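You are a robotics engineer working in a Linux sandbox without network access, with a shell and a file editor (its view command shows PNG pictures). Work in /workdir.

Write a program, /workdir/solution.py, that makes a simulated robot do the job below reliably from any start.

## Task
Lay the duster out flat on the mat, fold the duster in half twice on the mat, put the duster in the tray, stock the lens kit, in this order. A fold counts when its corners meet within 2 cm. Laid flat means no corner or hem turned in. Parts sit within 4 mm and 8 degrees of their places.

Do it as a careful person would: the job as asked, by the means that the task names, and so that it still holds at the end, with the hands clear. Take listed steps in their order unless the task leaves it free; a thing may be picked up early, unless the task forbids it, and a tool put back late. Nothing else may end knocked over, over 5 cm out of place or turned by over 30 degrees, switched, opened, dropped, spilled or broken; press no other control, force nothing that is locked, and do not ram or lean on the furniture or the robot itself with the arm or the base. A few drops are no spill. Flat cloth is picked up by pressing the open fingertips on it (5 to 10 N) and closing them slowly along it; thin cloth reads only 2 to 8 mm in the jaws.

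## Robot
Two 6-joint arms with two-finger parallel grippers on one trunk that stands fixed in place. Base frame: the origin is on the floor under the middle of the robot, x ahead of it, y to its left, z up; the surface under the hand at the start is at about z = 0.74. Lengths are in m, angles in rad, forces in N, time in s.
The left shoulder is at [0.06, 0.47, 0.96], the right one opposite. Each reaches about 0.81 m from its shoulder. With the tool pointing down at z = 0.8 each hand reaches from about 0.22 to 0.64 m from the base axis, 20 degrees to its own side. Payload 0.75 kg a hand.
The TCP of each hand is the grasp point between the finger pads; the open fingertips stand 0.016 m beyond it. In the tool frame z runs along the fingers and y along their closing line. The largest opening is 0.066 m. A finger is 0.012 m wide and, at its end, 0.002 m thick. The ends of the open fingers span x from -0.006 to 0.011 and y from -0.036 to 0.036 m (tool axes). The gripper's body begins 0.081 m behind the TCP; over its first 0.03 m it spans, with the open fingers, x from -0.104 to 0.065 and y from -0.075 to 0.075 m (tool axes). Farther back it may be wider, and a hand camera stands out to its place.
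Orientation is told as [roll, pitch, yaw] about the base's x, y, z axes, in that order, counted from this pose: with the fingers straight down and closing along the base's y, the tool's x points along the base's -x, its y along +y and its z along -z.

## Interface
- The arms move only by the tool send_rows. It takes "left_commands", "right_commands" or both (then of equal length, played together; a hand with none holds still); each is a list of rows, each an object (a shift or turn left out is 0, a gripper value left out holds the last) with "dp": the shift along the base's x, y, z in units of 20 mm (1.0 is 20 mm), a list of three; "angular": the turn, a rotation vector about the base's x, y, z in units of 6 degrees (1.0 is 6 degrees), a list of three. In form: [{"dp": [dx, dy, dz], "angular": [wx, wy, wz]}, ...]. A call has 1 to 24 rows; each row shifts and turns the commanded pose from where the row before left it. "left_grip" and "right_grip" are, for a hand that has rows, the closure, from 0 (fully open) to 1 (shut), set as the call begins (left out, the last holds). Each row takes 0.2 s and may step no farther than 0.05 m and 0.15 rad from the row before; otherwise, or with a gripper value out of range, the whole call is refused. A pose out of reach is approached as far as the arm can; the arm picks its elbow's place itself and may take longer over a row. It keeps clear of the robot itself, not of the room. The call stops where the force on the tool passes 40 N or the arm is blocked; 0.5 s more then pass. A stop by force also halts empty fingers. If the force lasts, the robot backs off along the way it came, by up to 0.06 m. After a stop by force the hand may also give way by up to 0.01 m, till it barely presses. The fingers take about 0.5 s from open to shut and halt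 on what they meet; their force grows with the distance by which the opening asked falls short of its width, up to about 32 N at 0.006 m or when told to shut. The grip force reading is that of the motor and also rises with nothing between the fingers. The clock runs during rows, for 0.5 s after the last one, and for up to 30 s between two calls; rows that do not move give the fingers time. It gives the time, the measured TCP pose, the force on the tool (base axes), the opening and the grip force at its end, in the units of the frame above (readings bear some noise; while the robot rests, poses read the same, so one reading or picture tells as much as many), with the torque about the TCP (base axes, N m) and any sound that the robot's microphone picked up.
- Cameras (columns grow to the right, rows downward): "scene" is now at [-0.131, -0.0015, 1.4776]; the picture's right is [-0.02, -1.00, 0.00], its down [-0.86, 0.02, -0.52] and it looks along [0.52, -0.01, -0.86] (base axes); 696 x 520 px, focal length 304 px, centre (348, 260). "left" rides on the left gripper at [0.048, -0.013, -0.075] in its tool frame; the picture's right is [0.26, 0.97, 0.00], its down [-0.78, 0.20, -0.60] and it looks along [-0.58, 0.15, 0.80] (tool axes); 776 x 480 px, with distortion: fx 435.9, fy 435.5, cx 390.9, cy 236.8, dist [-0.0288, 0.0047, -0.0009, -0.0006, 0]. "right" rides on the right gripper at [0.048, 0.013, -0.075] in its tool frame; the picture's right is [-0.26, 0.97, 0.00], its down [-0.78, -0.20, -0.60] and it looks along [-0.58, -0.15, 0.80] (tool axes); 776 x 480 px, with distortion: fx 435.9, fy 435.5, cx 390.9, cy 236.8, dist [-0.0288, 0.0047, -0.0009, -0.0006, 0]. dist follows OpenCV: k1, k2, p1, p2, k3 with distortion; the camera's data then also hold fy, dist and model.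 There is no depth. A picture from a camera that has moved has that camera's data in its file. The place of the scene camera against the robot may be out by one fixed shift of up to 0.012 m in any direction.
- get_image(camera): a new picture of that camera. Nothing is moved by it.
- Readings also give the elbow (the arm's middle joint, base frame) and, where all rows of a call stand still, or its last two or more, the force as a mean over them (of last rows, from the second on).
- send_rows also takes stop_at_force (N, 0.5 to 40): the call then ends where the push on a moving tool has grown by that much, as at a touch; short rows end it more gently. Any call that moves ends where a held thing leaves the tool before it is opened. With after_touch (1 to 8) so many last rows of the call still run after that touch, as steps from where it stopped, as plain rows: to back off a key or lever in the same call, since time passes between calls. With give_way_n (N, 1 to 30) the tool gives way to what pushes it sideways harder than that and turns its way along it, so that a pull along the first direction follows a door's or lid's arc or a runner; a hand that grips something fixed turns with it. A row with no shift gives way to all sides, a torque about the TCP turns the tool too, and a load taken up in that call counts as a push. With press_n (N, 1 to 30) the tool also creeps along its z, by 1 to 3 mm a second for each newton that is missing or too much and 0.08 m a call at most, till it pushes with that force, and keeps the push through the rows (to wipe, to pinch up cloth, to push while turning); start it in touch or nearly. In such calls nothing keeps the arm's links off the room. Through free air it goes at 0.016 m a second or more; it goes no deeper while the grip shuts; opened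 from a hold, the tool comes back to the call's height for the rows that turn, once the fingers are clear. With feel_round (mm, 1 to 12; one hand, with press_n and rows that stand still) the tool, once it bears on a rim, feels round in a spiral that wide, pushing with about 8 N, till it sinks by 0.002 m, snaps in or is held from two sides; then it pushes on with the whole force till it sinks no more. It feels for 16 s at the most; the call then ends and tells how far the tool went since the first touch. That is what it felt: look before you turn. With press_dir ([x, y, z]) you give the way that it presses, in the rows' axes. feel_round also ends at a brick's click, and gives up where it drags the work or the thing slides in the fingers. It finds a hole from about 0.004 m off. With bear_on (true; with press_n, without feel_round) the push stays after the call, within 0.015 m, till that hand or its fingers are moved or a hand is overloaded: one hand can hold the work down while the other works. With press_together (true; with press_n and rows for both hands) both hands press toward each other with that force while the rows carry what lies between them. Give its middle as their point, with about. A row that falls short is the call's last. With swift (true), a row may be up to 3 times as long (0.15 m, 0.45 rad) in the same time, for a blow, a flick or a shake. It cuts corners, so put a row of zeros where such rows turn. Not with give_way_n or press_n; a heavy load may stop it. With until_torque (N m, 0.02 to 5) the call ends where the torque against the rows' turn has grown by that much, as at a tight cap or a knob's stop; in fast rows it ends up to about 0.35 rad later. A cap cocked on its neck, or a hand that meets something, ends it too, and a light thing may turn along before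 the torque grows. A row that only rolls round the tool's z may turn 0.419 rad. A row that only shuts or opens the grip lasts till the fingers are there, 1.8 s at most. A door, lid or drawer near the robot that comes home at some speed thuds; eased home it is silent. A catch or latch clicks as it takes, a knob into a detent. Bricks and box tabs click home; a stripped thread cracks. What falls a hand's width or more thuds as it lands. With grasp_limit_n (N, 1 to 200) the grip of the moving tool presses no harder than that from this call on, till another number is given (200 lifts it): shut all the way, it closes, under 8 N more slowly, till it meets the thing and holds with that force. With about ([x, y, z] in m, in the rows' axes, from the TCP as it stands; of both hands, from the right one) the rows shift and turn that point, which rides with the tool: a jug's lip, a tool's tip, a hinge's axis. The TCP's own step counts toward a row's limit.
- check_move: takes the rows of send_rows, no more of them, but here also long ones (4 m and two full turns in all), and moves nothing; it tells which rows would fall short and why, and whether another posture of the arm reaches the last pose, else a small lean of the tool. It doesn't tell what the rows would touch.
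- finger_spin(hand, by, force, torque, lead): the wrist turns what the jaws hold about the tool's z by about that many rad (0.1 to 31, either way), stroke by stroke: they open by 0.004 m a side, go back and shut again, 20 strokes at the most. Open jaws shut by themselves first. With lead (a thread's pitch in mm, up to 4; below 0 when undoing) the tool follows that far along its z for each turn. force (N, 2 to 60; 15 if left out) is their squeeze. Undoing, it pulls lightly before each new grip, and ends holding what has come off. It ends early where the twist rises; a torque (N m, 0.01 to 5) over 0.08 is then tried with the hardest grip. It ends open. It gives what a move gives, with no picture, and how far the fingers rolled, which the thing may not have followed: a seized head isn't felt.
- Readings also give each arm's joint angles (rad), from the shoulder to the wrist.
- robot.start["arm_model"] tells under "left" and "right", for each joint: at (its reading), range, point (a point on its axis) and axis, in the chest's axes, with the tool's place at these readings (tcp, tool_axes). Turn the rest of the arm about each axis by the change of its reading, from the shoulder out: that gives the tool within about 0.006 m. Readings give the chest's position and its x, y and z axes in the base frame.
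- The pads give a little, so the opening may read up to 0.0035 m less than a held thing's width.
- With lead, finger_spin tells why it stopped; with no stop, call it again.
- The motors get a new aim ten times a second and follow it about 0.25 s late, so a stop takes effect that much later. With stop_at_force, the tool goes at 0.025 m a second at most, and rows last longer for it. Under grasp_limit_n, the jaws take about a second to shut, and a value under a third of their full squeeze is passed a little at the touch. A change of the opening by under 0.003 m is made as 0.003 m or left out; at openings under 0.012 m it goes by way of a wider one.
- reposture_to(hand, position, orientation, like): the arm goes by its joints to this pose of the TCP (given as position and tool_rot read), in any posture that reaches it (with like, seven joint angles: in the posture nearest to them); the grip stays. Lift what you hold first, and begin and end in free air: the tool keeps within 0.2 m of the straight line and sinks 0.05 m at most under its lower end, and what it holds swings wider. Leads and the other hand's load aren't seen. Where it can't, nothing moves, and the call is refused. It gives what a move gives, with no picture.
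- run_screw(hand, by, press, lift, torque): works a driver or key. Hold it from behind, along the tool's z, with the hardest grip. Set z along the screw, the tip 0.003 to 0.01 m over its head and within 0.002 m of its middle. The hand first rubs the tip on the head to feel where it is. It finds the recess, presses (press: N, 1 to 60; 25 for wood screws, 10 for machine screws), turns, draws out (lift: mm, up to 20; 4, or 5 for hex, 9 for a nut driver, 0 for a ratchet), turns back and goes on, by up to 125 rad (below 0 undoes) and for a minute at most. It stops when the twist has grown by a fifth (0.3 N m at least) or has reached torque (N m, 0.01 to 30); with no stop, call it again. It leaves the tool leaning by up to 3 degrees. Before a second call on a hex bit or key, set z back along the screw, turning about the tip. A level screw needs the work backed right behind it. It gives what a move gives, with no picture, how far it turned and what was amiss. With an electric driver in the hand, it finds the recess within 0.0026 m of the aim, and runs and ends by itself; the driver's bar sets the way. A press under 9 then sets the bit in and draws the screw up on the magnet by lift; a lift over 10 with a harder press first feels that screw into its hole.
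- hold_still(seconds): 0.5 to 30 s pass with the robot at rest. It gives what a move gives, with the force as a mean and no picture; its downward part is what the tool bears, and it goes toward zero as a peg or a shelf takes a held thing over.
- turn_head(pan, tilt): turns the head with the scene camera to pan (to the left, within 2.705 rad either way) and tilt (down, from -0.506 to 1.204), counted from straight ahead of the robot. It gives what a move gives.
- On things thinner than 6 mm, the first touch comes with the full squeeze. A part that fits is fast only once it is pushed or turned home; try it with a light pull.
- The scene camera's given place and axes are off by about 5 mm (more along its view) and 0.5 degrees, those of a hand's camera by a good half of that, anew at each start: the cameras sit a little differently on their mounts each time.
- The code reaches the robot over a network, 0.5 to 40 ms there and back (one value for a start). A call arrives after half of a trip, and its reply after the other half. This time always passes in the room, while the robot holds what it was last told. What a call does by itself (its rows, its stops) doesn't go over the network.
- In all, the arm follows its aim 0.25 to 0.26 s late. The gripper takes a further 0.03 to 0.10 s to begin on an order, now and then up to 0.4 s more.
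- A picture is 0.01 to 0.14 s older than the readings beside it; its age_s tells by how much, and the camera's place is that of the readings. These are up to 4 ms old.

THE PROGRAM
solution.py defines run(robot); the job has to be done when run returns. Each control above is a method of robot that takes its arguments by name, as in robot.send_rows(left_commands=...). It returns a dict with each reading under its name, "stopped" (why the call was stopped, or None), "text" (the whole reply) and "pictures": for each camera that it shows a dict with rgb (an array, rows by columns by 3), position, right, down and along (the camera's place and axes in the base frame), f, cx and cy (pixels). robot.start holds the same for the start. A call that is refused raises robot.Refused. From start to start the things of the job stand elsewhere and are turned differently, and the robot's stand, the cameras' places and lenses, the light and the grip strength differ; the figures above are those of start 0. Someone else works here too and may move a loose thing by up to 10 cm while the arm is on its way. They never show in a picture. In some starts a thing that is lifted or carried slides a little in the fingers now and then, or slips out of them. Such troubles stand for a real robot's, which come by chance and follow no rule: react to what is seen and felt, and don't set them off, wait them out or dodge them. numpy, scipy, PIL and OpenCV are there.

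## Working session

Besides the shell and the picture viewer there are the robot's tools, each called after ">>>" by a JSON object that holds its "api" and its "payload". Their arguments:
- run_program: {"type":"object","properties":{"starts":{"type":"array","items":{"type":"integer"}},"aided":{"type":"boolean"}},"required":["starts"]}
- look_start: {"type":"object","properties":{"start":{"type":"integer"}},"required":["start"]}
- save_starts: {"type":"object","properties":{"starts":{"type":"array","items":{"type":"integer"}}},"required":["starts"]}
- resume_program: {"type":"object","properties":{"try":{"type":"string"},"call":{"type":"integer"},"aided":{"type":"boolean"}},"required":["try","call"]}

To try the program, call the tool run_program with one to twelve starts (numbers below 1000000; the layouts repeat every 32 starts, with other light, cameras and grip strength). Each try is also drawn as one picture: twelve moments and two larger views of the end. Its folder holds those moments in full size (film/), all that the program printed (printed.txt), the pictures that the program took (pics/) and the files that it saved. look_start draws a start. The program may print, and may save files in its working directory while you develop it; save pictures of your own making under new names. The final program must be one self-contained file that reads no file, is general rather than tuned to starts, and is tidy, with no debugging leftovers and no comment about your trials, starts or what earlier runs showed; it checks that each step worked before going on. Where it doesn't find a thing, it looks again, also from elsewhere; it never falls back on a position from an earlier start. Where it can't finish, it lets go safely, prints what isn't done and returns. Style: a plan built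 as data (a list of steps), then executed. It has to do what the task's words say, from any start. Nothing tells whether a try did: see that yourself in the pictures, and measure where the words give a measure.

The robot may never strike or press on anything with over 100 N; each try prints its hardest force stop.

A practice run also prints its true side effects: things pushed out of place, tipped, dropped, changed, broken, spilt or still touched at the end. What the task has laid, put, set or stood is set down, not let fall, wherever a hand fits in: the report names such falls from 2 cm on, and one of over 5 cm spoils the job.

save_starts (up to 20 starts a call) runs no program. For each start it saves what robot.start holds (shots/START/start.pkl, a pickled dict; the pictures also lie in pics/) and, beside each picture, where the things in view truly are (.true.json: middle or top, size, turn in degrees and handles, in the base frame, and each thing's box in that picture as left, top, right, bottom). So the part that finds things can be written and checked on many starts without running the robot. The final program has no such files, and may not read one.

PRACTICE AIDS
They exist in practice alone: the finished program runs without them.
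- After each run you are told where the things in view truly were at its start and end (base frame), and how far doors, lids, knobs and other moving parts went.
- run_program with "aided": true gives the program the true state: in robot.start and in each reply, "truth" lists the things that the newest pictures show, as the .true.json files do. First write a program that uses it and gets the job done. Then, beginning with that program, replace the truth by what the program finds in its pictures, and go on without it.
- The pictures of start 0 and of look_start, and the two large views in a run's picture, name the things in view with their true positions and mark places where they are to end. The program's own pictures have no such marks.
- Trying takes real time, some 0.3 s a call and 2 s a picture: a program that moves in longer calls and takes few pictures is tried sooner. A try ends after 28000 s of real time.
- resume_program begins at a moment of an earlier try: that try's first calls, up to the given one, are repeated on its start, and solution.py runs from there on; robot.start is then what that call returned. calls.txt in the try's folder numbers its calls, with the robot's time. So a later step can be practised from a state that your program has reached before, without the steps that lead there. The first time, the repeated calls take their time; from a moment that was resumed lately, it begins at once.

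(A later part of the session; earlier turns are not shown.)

```bash
cd /workdir; cat src/30* src/40*
```

```text
# ---------------------------------------------------------------- the robot

class Rig:
    """Moves the arms and takes pictures, correcting both by what calibrate found."""

    def __init__(self, robot):
        self.robot, self.state = robot, robot.start
        self.errors = {camera: np.zeros(9) for camera in ("scene", *HANDS)}
        self.random = np.random.default_rng(0)
        self.backdrop = None
        self.trail = dict.fromkeys(HANDS, 1)  # 1 where held cloth leaves the jaws towards the heading yaw, else -1

    def reading(self, hand):
        axes = Rotation.from_euler("xyz", self.state[hand + "_tool_rot"]).as_matrix() @ FINGERS_DOWN
        return np.array(self.state[hand + "_position"]), axes

    def corrected(self, hand, p, axes, sign=1):
        twist = sign * posture(hand, p, axes)[1] @ self.errors[hand][:6]
        return p + twist[3:], turn(twist[:3]) @ axes

    def tool(self, hand):
        return self.corrected(hand, *self.reading(hand))

    def tips(self, hand):
        p, axes = self.tool(hand)
        return p + FINGERTIP * axes[:, 2]

    def pose(self, hand):
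        p, axes = self.tool(hand)
        lean = np.degrees(np.arccos(np.clip(-axes[2, 2], -1, 1))) * towards(heading(axes[:, 2]))
        yaw, ahead = heading((leaning(*lean).T @ axes)[:, 1]) - 90, bearing(hand, p)
        return np.r_[p, ahead + wrap(yaw - ahead), lean]

    def width(self, hand):
        return self.state[hand + "_width"]

    def force(self, hand):
        return np.array(self.state[hand + "_contact_force"])

    def shot(self, camera):
        """An uncorrected view, and a function that corrects it for given errors."""
        view = View.of(self.robot.get_image(camera=camera)["pictures"][camera])
        if camera == "scene":
            return view, lambda errors: view.moved(errors[:6], view.position)
        p, axes = self.reading(camera)
        twists = posture(camera, p, axes)[1]
        return view, lambda errors: view.moved(
            twists @ errors[:6] + np.r_[0, 0, 0, axes @ errors[6:]], p)

    def look(self, camera):
        return self.shot(camera)[1](self.errors[camera])

    def send(self, rows, grip=None, **options):
        """Play rows of (shift, turn) for each hand; grip gives openings. True if all were played."""
        for hand, opening in (grip or {}).items():
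            options[hand + "_grip"] = 1 - opening / FULL_OPENING
        for first in range(0, max(map(len, rows.values())), 24):
            commands = {hand + "_commands": [{"dp": list(shift / 0.02), "angular": list(np.degrees(spin) / 6)}
                                             for shift, spin in steps[first:first + 24]]
                        for hand, steps in rows.items()}
            self.state = self.robot.send_rows(**commands, **options)
            show(self, rows)  #D
            if self.state["stopped"] or "short by" in self.state["text"]:
                return False
        return True

    def shift(self, shifts, step=0.02, rows=1, **options):
        rows = max(rows, *(int(np.ceil(norm(shift) / step)) for shift in shifts.values()))
        return self.send({hand: [(np.asarray(shift, float) / rows, np.zeros(3))] * rows
                          for hand, shift in shifts.items()}, **options)

    def stay(self, hands, rows=1, **options):
        return self.shift({hand: np.zeros(3) for hand in hands}, rows=rows, **options)

    def rows_through(self, paths):
        rows = {}
        for hand, poses in paths.items():
            stations = [self.reading(hand)] + [self.corrected(hand, pose[:3], tool_axes(*pose[3:]), -1) for pose in poses]
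            rows[hand] = [(b[0] - a[0], turn_between(a[1], b[1])) for a, b in zip(stations, stations[1:])]
        split = {hand: [] for hand in rows}
        for together in zip(*rows.values()):
            parts = 1 + int(max(max(norm(shift) / 0.049, norm(spin) / 0.145) for shift, spin in together))
            for hand, (shift, spin) in zip(rows, together):
                split[hand] += [(shift / parts, spin / parts)] * parts
        return split

    def move(self, paths, step=0.04, **options):
        """Take each hand through its poses (one, or as many as the other's), leaning it where reach needs that."""
        paths = {hand: np.vstack([self.pose(hand), path]) for hand, path in paths.items()}
        for hand, path in paths.items():
            ahead = bearing(hand, path.T)
            path[:, 3] = ahead + wrap(path[:, 3] - ahead)
        dense = {hand: [] for hand in paths}
        for leg in range(1, max(map(len, paths.values()))):
            count = 1 + int(max(max(norm(change[:3]) / step, norm(change[3:]) / 6)
                                for change in (path[leg] - path[leg - 1] for path in paths.values())))
            for hand, path in paths.items():
                dense[hand] += [within_reach(hand, pose) for pose in np.linspace(*path[leg - 1:leg + 1], count + 1)[1:]]
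        for _ in range(5):
            if self.send(self.rows_through(dense), **options):
                return True
            done = np.argmin(sum(norm((np.array(poses) - self.pose(hand)) * POSE_SCALE, axis=1)
                                 for hand, poses in dense.items()))
            dense = {hand: poses[done + 2:] for hand, poses in dense.items()}
            if "left the tool" not in (self.state["stopped"] or "left the tool") or not any(dense.values()):
                break
        return False

    def settle(self, poses, within=0.0015, **options):
        """Repeat a short move till the soft joints have really got there, or what lies below holds the hand up."""
        poses = {hand: np.array(within_reach(hand, pose)) for hand, pose in poses.items()}
        for attempt in range(4):
            for hand, pose in poses.items():
                if attempt and self.force(hand)[2] > 12:
                    pose[2] = max(pose[2], self.pose(hand)[2])
            misses = [self.pose(hand) - pose for hand, pose in poses.items()]
            if all(norm(miss[:3]) < within and norm(miss[3:]) < 500 * within for miss in misses):
                break
            self.move(poses, step=0.02, **options)

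    def miss(self, hand, pose):
        """The turn and the shift that would take a hand to a pose."""
        p, axes = self.tool(hand)
        return np.r_[turn_between(axes, tool_axes(*pose[3:])), pose[:3] - p]

    def swoop(self, fixes, drop, deeper=0.0, **options):
        """Back off with every joint and come straight down again, moved by a fix, so that the joints stick as before."""
        rows = {}
        for hand, fix in fixes.items():
            twists = posture(hand, *self.reading(hand))[1]
            rates = np.linalg.solve(twists, np.r_[0, 0, 0, UP])
            way = np.where(np.abs(rates) > 0.5, np.sign(rates), [-1, 1, 1, 1, 1, 1])
            up = np.r_[0, 0, 0, UP] * drop
            aside = twists @ (way * np.radians([1.2, 0.8, 0.8, 3, 3, 3]))
            aside[5] = 0.006
            steps = [up, aside] + [(fix - aside) / 2] * 2 + [-up / 3] * round(3 + 3 * deeper / drop)
            rows[hand] = [(step[3:], step[:3]) for step in steps]
        return self.send(rows, **options)

    def rise(self, hands, z):
        self.shift({hand: UP * max(0.0, z - self.pose(hand)[2]) for hand in hands}, step=0.03)

    def park(self, hands=HANDS):
        away = [hand for hand in hands if norm(self.pose(hand)[:3] - PARKED[hand][:3]) > 0.04]
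        if away:
            self.move({hand: [np.r_[self.pose(hand)[:2], max(self.pose(hand)[2], 0.93), self.pose(hand)[3:]],
                              PARKED[hand]] for hand in away})

    def calibrate(self, shots, mat):
        """Refine the errors of joints and cameras, and the mat's place, by views of the mat's border."""
        joints = np.r_[np.radians([0.5, 0.5, 0.5, 2, 2, 3]), [0.0005] * 3]
        spread = np.r_[np.radians([0.5] * 3), [0.01] * 6, joints, joints]
        cameras = ("scene", *HANDS)
        known = np.array([self.errors[camera] for camera in cameras])
        seen = [(cameras.index(camera), correct, mat_border(view.rgb)) for camera, view, correct in shots]

        def misfit(x):
            errors = known + (x[2:] * spread).reshape(3, 9)
            return np.concatenate([off_border(correct(errors[i]), pixels, mat + x[:2] / 100) * 0.2
                                   for i, correct, pixels in seen if len(pixels) > 20] + [x[2:] * 0.5])

        x = least_squares(misfit, np.zeros(29), loss="soft_l1", f_scale=0.5).x
        self.errors = dict(zip(cameras, known + (x[2:] * spread).reshape(3, 9)))
        log("calibrated", mat + x[:2] / 100, [(c, np.degrees(e[:6]).round(2).tolist(), (e[6:] * 1000).round(1).tolist()) if c != "scene" else (np.degrees(e[:3]).round(2).tolist(), (e[3:6] * 1000).round(1).tolist()) for c, e in self.errors.items()], "rms px", np.sqrt(np.mean(misfit(x)[:-27] ** 2)) * 5, [len(s[2]) for s in seen])  #D
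        return mat + x[:2] / 100


SURVEY = [
    {"left": (-0.08, 0.17, 0.97, -55, 0, 0), "right": (-0.17, -0.24, 0.97, 50, 6, 8)},
    {"left": (0.02, 0.20, 0.88, -115, 0, 0), "right": (-0.13, -0.20, 0.88, 5, 20, 2)},
    {"left": (0.0, 0.07, 0.88, 15, 10, 3), "right": (-0.15, -0.22, 0.88, 95, 0, 15)},
]


def survey(rig):
    """Find the mat, and calibrate the arms and cameras on it. Returns its centre."""
    rig.move({hand: PARKED[hand] for hand in HANDS}, grip=dict.fromkeys(HANDS, FULL_OPENING))
    for pan, tilt in [(0.22, 0.9), (0.0, 1.0), (0.45, 0.9)]:
        rig.state = rig.robot.turn_head(pan=pan, tilt=tilt)
        shots = [("scene", *rig.shot("scene"))]
        table = shots[0][1].from_above([0.5, 0.2], 0.45, 0.002)
        places = table.places(pixels_of(mat_mask(table.rgb)))
        if len(places) and np.all(np.abs(np.ptp(places, axis=0) - 2 * MAT_HALF) < 0.06):
            break
    else:
        raise Failed("the mat was not found")
    mat, rig.backdrop = (places.min(0) + places.max(0)) / 2, shots[0][1].rgb
    fingers = {hand: [] for hand in HANDS}
    for poses in SURVEY:
        rig.move({hand: np.add(pose, [*mat, 0, 0, 0, 0]) for hand, pose in poses.items()})
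        rig.stay(HANDS)
        for hand in HANDS:
            shots.append((hand, *rig.shot(hand)))
            fingers[hand].append(shots[-1][1].in_frame(*rig.reading(hand)))
    for hand in HANDS:
        rig.errors[hand][6:] = camera_offset(fingers[hand])
    log("OFFSETS", [rig.errors[hand][6:] * 1000 for hand in HANDS])  #D
    return rig.calibrate(shots, mat)


# ---------------------------------------------------------------- taking hold of cloth

PRESS = {"press_n": 7, "press_dir": [0, 0, -1]}
FIRM_PRESS = {**PRESS, "press_n": 14, "bear_on": True}
PINCH_OPENING = 0.05


def wrist_for(hand, point, pleat, leeway, least_tilt=0, margin=0.015):
    """(cost, yaw, tilt) of the best way to pinch up a pleat of that heading at a point, or None."""
    ahead = bearing(hand, point)
    options = []
    for off in range(-leeway, leeway + 1, 5 if leeway < 30 else 10):
        for yaw in (ahead + wrap(pleat + off - ahead), ahead + wrap(pleat + off + 180 - ahead)):
            if abs(yaw - ahead) > 115:
                continue
            for tilt in range(least_tilt, 42, 3):
                if all(reachable(hand, tips_at(point + side * margin * towards(ahead), z, yaw, tilt))
                       for side, z in [(1, TABLE), (-1, TABLE), (0, TABLE + 0.06)]):
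                    options.append((abs(off) + 0.3 * tilt + 0.1 * abs(yaw - ahead), yaw, tilt))
                    break
    return min(options, default=None)


def roll_of(rig, hand):
    return np.degrees(np.arcsin(rig.tool(hand)[1][2, 1]))


def lopsided(rig, hand):
    """Where the table bears on the open fingers: 1 at one fingertip, -1 at the other, 0 at both alike."""
    force = rig.force(hand)
    torque = rig.state[hand + "_wrist_torque"] - np.cross(lowest_edge(rig.tool(hand)[1]), force)
    return torque[:2] @ towards(rig.pose(hand)[3]) / (max(force[2], 8) * rig.width(hand) / 2)


def press_level(rig, hands):
    """Press the open fingertips on the table, and roll each hand till both of them bear."""
    rig.stay(hands, rows=5, **FIRM_PRESS)
    still, steps, before = np.zeros(3), dict.fromkeys(hands, np.radians(1.1)), dict.fromkeys(hands, 0)
    for _ in range(8):
        sides = {hand: lopsided(rig, hand) for hand in hands}
        log("level", [(hand[0], round(roll_of(rig, hand), 2), round(sides[hand], 2), rig.force(hand)[2], (rig.tips(hand) * 1000).round(1).tolist()) for hand in hands])  #D
        uneven = [hand for hand in hands if abs(sides[hand]) > 0.45]
        if not uneven:
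            break
        rows = {}
        for hand in uneven:
            steps[hand] *= 0.6 if sides[hand] * before[hand] < 0 else 1
            before[hand] = np.clip(sides[hand], -1, 1)
            rows[hand] = [(still, at(towards(rig.pose(hand)[3]), 0) * steps[hand] * before[hand]), (still, still)]
        rig.send(rows, **FIRM_PRESS)


@dataclass
class Hold:
    """Where to pinch: at a tip of the cloth, in a pleat of that heading.

    With an offset the outer fingertip stands that far from the tip; without, the jaws close across the tip.
    """
    tip: Tip
    pleat: float
    offset: np.ndarray = None

    @classmethod
    def across(cls, tip):
        return cls(tip, heading(tip.outward))

    def wrist(self, hand):
        if self.offset is None:
            return wrist_for(hand, self.tip.point - 0.02 * self.tip.outward, self.pleat, 50)
        return wrist_for(hand, self.tip.point + self.offset - 0.01 * self.tip.outward, self.pleat, 20, 15)


def viewpoint(point, z, yaw, tilt, aside=0.0):
    """A pose from which the hand's camera sees a point between the open fingers."""
    pose = tips_at(point, z, yaw, tilt)
    pose[:3] = at(point, z) - tool_axes(*pose[3:]) @ [-0.028, aside, 0.095]
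    return pose


def height_of(views, point):
    """The height of the cloth's border, which the first view shows over a point of the table."""
    masks = [duster_mask(view.rgb) for view in views]
    pixel = views[0].project(at(point, TABLE))
    steps = np.linspace(-0.012, 0.012, 25)
    square = np.array([(x, y, 0) for x in steps for y in steps])

    def mismatch(z):
        points = views[0].on_plane(pixel, z) + square
        one, other = (sample(mask, view.project(points)) for mask, view in zip(masks, views))
        return np.mean(one != other) + 0.3 * (z - TABLE)

    return min(TABLE + np.arange(0, 0.05, 0.002), key=mismatch)


def pinch_spot(views, hold, yaw, opening):
    """Where to close the jaws, from two close views of the tip; None if it is not there."""
    def cloth_at(z, around, radius):
        chart = views[0].from_above(around, 0.08, 0.0005, z)
        mask = opened(duster_mask(chart.rgb), 5)
        places = chart.places(pixels_of(mask))
        return chart, mask, places[norm(places - around, axis=1) < radius]

    _, _, cloth = cloth_at(TABLE, hold.tip.point, 0.035 if hold.offset is not None else 0.05)
    if len(cloth) < 50:
        save("p", views[0].rgb, text="none")  #D
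        return None
    seen = cloth[np.argmax(cloth @ hold.tip.outward)]
    z = height_of(views, seen)
    end = views[0].on_plane(views[0].project(at(seen, TABLE)), z)[:2]
    chart, mask, cloth = cloth_at(z, end, 0.025)
    across, steps = towards(yaw + 90), np.arange(-0.05, 0.0501, 0.001)
    if hold.offset is not None:
        spot = end + hold.offset - across * np.sign(across @ hold.tip.outward) * opening / 2
    else:
        inward = unit(cloth.mean(0) - end)
        for depth in np.arange(0.014, 0.029, 0.002):
            covered = steps[sample(mask, chart.pixels(end + depth * inward + steps[:, None] * across))]
            if len(covered) > 1000 * opening + 3:
                break
        if len(covered) == 0:
            return None
        slack = max(0, (np.ptp(covered) - opening) / 2 - 0.003)
        middle = (covered[0] + covered[-1]) / 2
        spot = end + depth * inward + across * (middle - np.clip(middle, -slack, slack))
    save("p", chart.rgb, chart.pixels(np.array([hold.tip.point, end, spot + across * opening / 2, spot - across * opening / 2])), f"z{(z - TABLE) * 1000:.0f} {off_corner(at(end, z))}")  #D
    return spot


def holding(rig, hand):
    return 0.0002 < rig.width(hand) < 0.025 and rig.state[hand + "_grip_force"] > 1.5


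def touch_down(rig, spots, wrists, opening, within, aim=None):
    """Press the fingertips on the spots, after rehearsing the way in the air; land again where they miss.

    within gives the leeway along the hand's heading and along its jaws.  After each landing, aim may tell a better spot.
    """
    hover = 0.016
    poses = {hand: tips_at(spot, TABLE + hover, *wrists[hand]) for hand, spot in spots.items()}
    rig.move({hand: [pose + np.r_[height * UP, 0, 0, 0] for height in (0.03, 0.004)] for hand, pose in poses.items()},
             step=0.03, grip=dict.fromkeys(spots, opening))
    for _ in range(2):
        rig.swoop({hand: rig.miss(hand, pose) for hand, pose in poses.items()}, 0.015)
    fixes, drop, deeper = {hand: rig.miss(hand, pose) * 0.7 for hand, pose in poses.items()}, 0.015, hover
    for attempt in range(8):
        rig.swoop(fixes, drop, deeper)
        rig.stay(fixes, rows=4, **PRESS)
        if aim:
            poses = {hand: tips_at(aim(hand), TABLE + hover, *wrists[hand]) for hand in fixes}
        misses = {hand: rig.miss(hand, poses[hand]) * [1, 1, 1, 1, 1, 0] for hand in fixes}
        log("TOUCH", *[(h, (m[3:5] * 1000).round(1).tolist(), np.degrees(m[:3]).round(1).tolist(), rig.force(h)) for h, m in misses.items()])  #D
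        fixes = {hand: miss * (0.8 if attempt else 1) for hand, miss in misses.items() if np.any(
            np.abs(miss[3:5] @ towards(wrists[hand][0] + np.array([0, 90]))) > np.multiply(within, 1 + 0.1 * attempt))}
        drop, deeper = 0.021, 0.0
        if not fixes:
            break


def shut_on(rig, hands):
    """Close the pressed fingertips along the cloth. Returns the hands that missed, opened again."""
    for hand in hands: hp(rig, hand)  #D
    for _ in range(3):
        if rig.stay(hands, grip=dict.fromkeys(hands, 0), grasp_limit_n=30, **PRESS) and all(
                rig.width(hand) < 0.006 for hand in hands):
            break
    rig.stay(hands, grip=dict.fromkeys(hands, 0), grasp_limit_n=200)
    for hand in hands: hp(rig, hand); log("SHUT", _calls[0], hand, rig.width(hand), rig.state[hand + "_grip_force"], rig.tips(hand), own())  #D
    missed = [hand for hand in hands if not holding(rig, hand)]
    if missed:
        rig.shift({hand: 0.04 * UP for hand in missed})
    return missed


def close_on(rig, spots, wrists, opening, lift=0.055):
    """Press the fingertips on the spots, close them along the cloth and lift. Returns the hands that missed."""
    poses = {hand: tips_at(spot, TABLE + 0.009, *wrists[hand]) for hand, spot in spots.items()}
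    rig.move({hand: [pose + np.r_[height * UP, 0, 0, 0] for height in (0.04, 0.012)] for hand, pose in poses.items()},
             step=0.02, grip=dict.fromkeys(spots, opening))
    rig.settle(poses, 0.002)
    press_level(rig, spots)
    for _ in range(3):
        if rig.stay(spots, grip=dict.fromkeys(spots, 0), grasp_limit_n=30, **PRESS) and all(
                rig.width(hand) < 0.006 for hand in spots):
            break
    rig.shift({hand: lift * UP for hand in spots}, grip=dict.fromkeys(spots, 0), grasp_limit_n=200)
    for hand in spots: log("PINCH", hand, opening, wrists[hand], rig.width(hand), off_corner(rig.tips(hand)))  #D
    return [hand for hand in spots if not holding(rig, hand)]


def pinch(rig, holds):
    """Pinch up the cloth at each given hand's hold. True if every hand has it."""
    wrists = {hand: hold.wrist(hand)[1:] for hand, hold in holds.items()}
    waiting, opening = list(holds), PINCH_OPENING
    for hand, hold in holds.items():
        rig.trail[hand] = -np.sign(hold.tip.outward @ towards(wrists[hand][0]))
    rig.rise(waiting, 0.86)
    for attempt in range(3):
        views = {hand: [] for hand in waiting}
        for aside in (0.03, 0.0):
            poses = {hand: viewpoint(holds[hand].tip.point, TABLE, *wrists[hand], aside * SIDE_OF[hand])
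                     for hand in waiting}
            if aside and not attempt:
                poses = {hand: [np.r_[pose[:2], 0.88, pose[3:]], pose] for hand, pose in poses.items()}
            rig.move(poses, grip=dict.fromkeys(waiting, FULL_OPENING))
            for hand in waiting:
                views[hand].insert(0, rig.look(hand))
        spots = {hand: pinch_spot(views[hand], holds[hand], wrists[hand][0], opening) for hand in waiting}
        if any(spot is None for spot in spots.values()):
            return False
        waiting = close_on(rig, spots, wrists, opening)
        if not waiting:
            return True
        opening = min(FULL_OPENING, opening + 0.008)
    return False


def let_go(rig, hands, opening=0.03):
    rig.stay(hands, grip=dict.fromkeys(hands, opening))
    rig.rise(hands, 0.86)


def set_down(rig, hands):
    rig.move({hand: rig.pose(hand) - np.r_[max(0, rig.tips(hand)[2] - TABLE - 0.02) * UP, 0, 0, 0] for hand in hands})
    let_go(rig, hands)


def span(rig):
    return norm(rig.tips("left") - rig.tips("right"))


def stretch(rig, most):
    """Part the hands till the cloth is taut, or to the given width."""
    apart = unit(rig.tips("left") - rig.tips("right"))
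    for _ in range(4):
        before = span(rig)
        if before > most - 0.004 or not all(holding(rig, hand) for hand in HANDS):
            break
        way = apart * (most + 0.006 - before) / 2
        rig.shift({"left": way, "right": -way}, step=0.004, stop_at_force=5)
        log("stretch", before, span(rig))  #D
        if span(rig) < before + 0.004:
            break


def stroke_wrist(hand, start, end):
    farthest = max(start, end, key=lambda p: norm(p - SHOULDER[hand][:2]))
    return wrist_for(hand, farthest, bearing(hand, farthest), 0, 2, margin=0.002)


def share_in_reach(hand, start, shift):
    """How much of a stroke along the table a hand can make."""
    return next((share for share in np.arange(1, 0, -0.025) if stroke_wrist(hand, start, start + share * shift)), 0)


def drag(rig, strokes):
    """Press the shut fingertips of each hand on the cloth at a start and pull it along the table to an end."""
    wrists = {hand: stroke_wrist(hand, *stroke)[1:] for hand, stroke in strokes.items()}
    rig.rise(strokes, 0.82)
    rig.move({hand: [tips_at(start, z, *wrists[hand]) for z in (0.82, TABLE + 0.025)]
              for hand, (start, _) in strokes.items()}, grip=dict.fromkeys(strokes, 0))
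    rig.settle({hand: tips_at(start, TABLE + 0.008, *wrists[hand]) for hand, (start, _) in strokes.items()}, 0.003)
    rig.stay(strokes, rows=7, **PRESS)
    begun = {hand: rig.tips(hand)[:2] for hand in strokes}
    pieces = 1 + int(max(norm(end - start) for start, end in strokes.values()) / 0.025)
    for piece in range(1, pieces + 3):
        ways = {hand: begun[hand] + (end - start) * min(1, piece / pieces) - rig.tips(hand)[:2]
                for hand, (start, end) in strokes.items()}
        if piece > pieces and max(map(norm, ways.values())) < 0.004:
            break
        rig.shift({hand: at(way, 0) for hand, way in ways.items()}, step=0.008, **PRESS)
    rig.move({hand: rig.pose(hand) + np.r_[0.06 * UP, 0, 0, 0] for hand in strokes}, step=0.02)
```

```bash
cd /workdir; cat src/60*
```

```text
# ---------------------------------------------------------------- folding

FOLD_OPENING = 0.04
LEDGE = 0.006  # the first fold leaves the lower layer this much longer, so that the second can take it


def look_closely(rig, points, wrists):
    """A picture from each hand of its point on the table."""
    rig.rise(points, 0.83)
    rig.move({hand: viewpoint(point, TABLE + 0.02, *wrists[hand]) for hand, point in points.items()},
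             grip=dict.fromkeys(points, FULL_OPENING))
    rig.stay(points)
    return {hand: rig.look(hand) for hand in points}


def corner_in(view, point, outward):
    """The cloth's outermost place near a point."""
    chart = view.from_above(point - 0.02 * unit(outward), 0.04, 0.0005, TABLE + 0.002)
    places = chart.places(pixels_of(largest(opened(duster_mask(chart.rgb), 3))))
    if len(places) < 200:
        raise Failed("the duster is not where it was")
    corner = places[np.argsort(places @ outward)[-6:]].mean(0)
    save("p", chart.rgb, chart.pixels(np.array([point, corner])), f"{off_corner(corner)}"); log("CORNER", point, corner, ((corner - own()[off_corner(corner)[0], :2]) * 1000).round(1))  #D
    return corner


def side_middles(rig, sheet, wrists):
    """The middles of the sheet's left and right side, each from its hand's close looks at the ends."""
    ends = {hand: [] for hand in HANDS}
    for picks in ({"left": 0, "right": 2}, {"left": 3, "right": 1}):
        views = look_closely(rig, {hand: sheet.corners[i] for hand, i in picks.items()}, wrists)
        for hand, i in picks.items():
            outward = sum(unit(sheet.corners[i] - sheet.corners[(i + step) % 4]) for step in (-1, 1))
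            ends[hand].append(corner_in(views[hand], sheet.corners[i], outward))
    return {hand: np.mean(ends[hand], axis=0) for hand in HANDS}


def border_in(view, point, outward, z=TABLE + 0.001):
    """Where the cloth ends, on a line through a point near its border."""
    line = point + np.arange(-0.025, 0.02, 0.0003)[:, None] * outward
    cloth = sample(duster_mask(view.rgb), view.project(np.c_[line, np.full(len(line), z)]))
    if not cloth.any() or cloth[-1]:
        raise Failed("the duster's edge is not where it was")
    return line[np.flatnonzero(cloth)[-1]]


def ledge_in(view, border, outward, z=TABLE + 0.001):
    """How far the lower layer sticks out at a place on the border: up to the dark line under the upper layer's hem."""
    pace = 0.0002
    depths = np.arange(0, 0.035, pace)
    strip = border - depths[:, None, None] * outward + np.linspace(-0.003, 0.003, 15)[:, None] * outward[::-1] * [1, -1]
    light = read_at(log_colours(view, 0.5)[..., :2].mean(2), view, np.insert(strip, 2, z, axis=2)).mean(1)
    dips = [min(light[i - 6:i].max(), light[i:i + 40].max()) - light[i] for i in range(9, len(light) - 10)]
    found = np.flatnonzero(np.nan_to_num(dips) > 0.07)
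    return depths[9 + found[0] + np.argmin(light[9 + found[0]:][:8])] if len(found) else 0.0


def beside(view, point, outward, z=TABLE + 0.001):
    """The cloth's border on both sides of a point, and how far a lower layer sticks out there."""
    borders = np.array([border_in(view, point + side * outward[::-1] * [1, -1], outward, z) for side in (-0.02, -0.012, 0.012, 0.02)])
    ledges = [ledge_in(view, border, outward, z) for border in borders]
    log("LEDGE", (np.array(ledges) * 1000).round(1)); dump("ledge", (view.rgb, view.position, view.axes, view.lens, view.distortion, point, outward, z, own()))  #D
    return borders.mean(0), np.mean(np.sort(ledges)[1:3])


def land_on_border(rig, hand, point, outward, wrist, depth):
    """Press the fingertips down that far inside the cloth's border, as it lies when they hold it flat."""
    def aim(_):
        p, axes = rig.tool(hand)
        view = rig.look(hand)
        border, _ = beside(view, point, outward, (p + lowest_edge(axes))[2])
        c = p + lowest_edge(axes); save("h", view.rgb[::-1, ::-1][130:480, 160:620], [np.array([775 - 160, 479 - 130]) - view.project(q) for q in [c + axes[:, 1] * rig.width(hand) / 2, c - axes[:, 1] * rig.width(hand) / 2, at(border, c[2])]], f"{(border - c[:2]) @ outward * 1000:.1f} / {_ * 1000:.1f}")  #D
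        return border - depth * outward

    touch_down(rig, {hand: point - depth * outward}, {hand: wrist}, FOLD_OPENING, (0.0012, 0.0016), aim)


def crest_poses(right, along, width, z, wrists, lean=(0, 0)):
    """Poses with the fingertips on a level line that starts at the right hand; wrists are (turn, tilt) against it."""
    return {hand: leant(tips_at(right + width * towards(along) * (hand == "left"), z, along + wrists[hand][0],
                                wrists[hand][1], along), np.array(lean)) for hand in HANDS}


def trail_down(rig, along, end, way, run, wrists, over, slack=0.0):
    """Lift the held crest till the cloth hangs free, turn it to the heading along, and trail it down.

    The right hand travels in the direction way for the length run, and ends over end.
    """
    right, line = rig.tips("right")[:2], (rig.tips("left") - rig.tips("right"))[:2]
    width, begun = norm(line) + 0.002 + slack, heading(line)
    stations = [crest_poses(right, begun, width, 0.92, wrists)]
    stations += [crest_poses(right + share * (end - run * way - right), begun + share * (along - begun), width, 0.92, wrists)
                 for share in np.linspace(0, 1, 7)[1:]]
    rig.move({hand: [station[hand] for station in stations] for hand in HANDS}, step=0.025)
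    log("HUNG", own(), span(rig), width, [rig.width(h) for h in HANDS]); sv(rig, "hung")  #D
    require_hold(rig)
    course = [(1, 0.145, 0), (0.75, 0.118, 0.25), (0.45, 0.075, 0.6), (0.2, 0.035, 0.9), (0, 0.012, 1)]
    stations = [crest_poses(end - share * run * way, along, width, TABLE + height, wrists, -tilt * over * way)
                for share, height, tilt in course]
    rig.move({hand: [station[hand] for station in stations] for hand in HANDS}, step=0.015)
    rig.move(stations[-1])
    log("DOWN", _calls[0], own(), span(rig))  #D
    rig.stay(HANDS, grip=dict.fromkeys(HANDS, 0.02))
    rig.shift({hand: at(0.02 * way, 0.012) for hand in HANDS}, step=0.01)
    rig.rise(HANDS, 0.86)


def heading_across(sheet):
    return heading(np.sum(sheet.corners * [[1], [-1], [-1], [1]], axis=0))


def side_spots(rig, sheet, wrists):
    """The places on the sheet's left and right border that lie halfway along them."""
    middles = side_middles(rig, sheet, wrists)
    views = look_closely(rig, middles, wrists)
    return {hand: border_in(views[hand], middles[hand], SIDE_OF[hand] * towards(heading_across(sheet))) for hand in HANDS}


def require_hold(rig, hands=HANDS):
    if not all(holding(rig, hand) for hand in hands):
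        raise Failed("the duster slipped")


def wrist_at_right(point, along, least_tilt):
    """How the right hand reaches a border that runs square to along: its yaw and tilt, and the added depth."""
    reach = wrist_for("right", point, along, 25, least_tilt, margin=0.01)
    if reach is None:
        raise Failed("the duster is out of reach")
    log("WRIST", point, along, reach)  #D
    return reach[1:], 0.4 * FOLD_OPENING * abs(np.sin(np.radians(reach[1] - along)))


def fold_once(rig, mat):
    """Lift the duster by its middle and lay it down doubled, with the crease on the right."""
    sheet = sheet_seen(rig, mat, "before")
    along = heading_across(sheet)
    right, deeper = wrist_at_right(sheet.corners[1:3].mean(0) + 0.015 * towards(along), along, 11)
    wrists, inward = {"left": (along, 10), "right": right}, {"left": -towards(along), "right": towards(along)}
    borders = side_spots(rig, sheet, wrists)
    slack = np.clip(SIDE - norm(borders["left"] - borders["right"]) - 0.004, 0, 0.012)
    log("SLACK", slack, norm(borders["left"] - borders["right"]), own())  #D
    borders["right"] += deeper * inward["right"]
    shorter, waiting = LEDGE / 2 * towards(along + 90), HANDS
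    for depth in (0.011, 0.014, 0.017):
        touch_down(rig, {hand: borders[hand] + depth * inward[hand] + shorter for hand in waiting}, wrists, FOLD_OPENING, (0.003, 0.0014))
        waiting = shut_on(rig, waiting)
        if not waiting:
            break
    require_hold(rig)
    near = mat[0] - MAT_HALF[0] + 0.02
    reached = SHOULDER["left"][1] - np.sqrt(0.718 ** 2 - (near + span(rig) - SHOULDER["left"][0]) ** 2)
    end = np.array([near, max(mat[1] - MAT_HALF[1] + 0.035, 0.0, reached)])
    trail_down(rig, 0, end, towards(-90), min(0.2, 0.285 - end[1]), {"left": (0, 10), "right": (right[0] - along, 10)}, 20, slack)


def lies_doubled(rig, mat):
    return has_shape(sheet_seen(rig, mat, "doubled?"), mat, SIDE / 2, SIDE, 0.018)


def slide(rig, hand, shift):
    """Slide the pressed fingertips along the table."""
    goal = rig.tips(hand)[:2] + shift
    for _ in range(4):
        way = goal - rig.tips(hand)[:2]
        if way @ unit(shift) < 0.002:
            break
        rig.shift({hand: at(way, 0)}, step=0.005, bear_on=True, **PRESS)
    log("SLID", (rig.tips(hand)[:2] - goal + shift) * 1000, own())  #D


def take_border(rig, hand, point, outward, wrist, depth):
    for deeper in (0, 0.001, 0.002):
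        land_on_border(rig, hand, point, outward, wrist, depth + deeper)
        if not shut_on(rig, [hand]):
            return
    raise Failed("the duster's edge could not be pinched")


def bare_lower_hem(rig, point, outward, wrist):
    """Push the upper layer back till the lower one shows at a point of the border. Returns that point and the ledge."""
    for _ in range(5):
        rig.move({"left": tips_at(point, TABLE + 0.03, *wrist)}, grip={"left": FOLD_OPENING})
        view = rig.look("left"); save("c", view.rgb, text=f"{gaps()}")  #D
        point, ledge = beside(rig.look("left"), point, outward)
        log("BARE", point, ledge, own())  #D
        if ledge > 0.0045:
            return point, ledge
        touch_down(rig, {"left": point - 0.014 * outward}, {"left": wrist}, FOLD_OPENING, (0.005, 0.008))
        slide(rig, "left", (ledge - 0.009) * outward)
        rig.shift({"left": 0.02 * UP})
    raise Failed("the lower layer does not show")


def fold_twice(rig, mat):
    """Lift the doubled duster by its crease and its lower hem, which carries the upper one, and lay it down in four."""
    sheet = sheet_seen(rig, mat, "once")
    along = heading_across(sheet)
    across = towards(along)
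    right, deeper = wrist_at_right(sheet.corners[1:3].mean(0) + 0.005 * across, along, 32)
    wrists = {"left": (along - 180, 30), "right": right}
    borders = side_spots(rig, sheet, wrists)
    hem, ledge = bare_lower_hem(rig, borders["left"], across, wrists["left"])
    rig.move({"left": viewpoint(hem + 0.04 * across, TABLE + 0.03, along - 180, 40)})
    take_border(rig, "right", borders["right"] - 0.008 * across, -across, wrists["right"], 0.005 + deeper)
    take_border(rig, "left", hem, across, wrists["left"], min(0.65 * ledge, 0.007))
    end = np.array([mat[0] - 0.13, rig.tips("right")[1]])
    trail_down(rig, 90, end, towards(180), 0.2, {"left": (-180, -35), "right": (right[0] - along, 35)}, 8)
    closeups(rig, mat)  #D


def lies_quartered(rig, mat):
    return has_shape(sheet_seen(rig, mat, "quartered?"), mat, SIDE / 2, SIDE / 2, 0.022)
```

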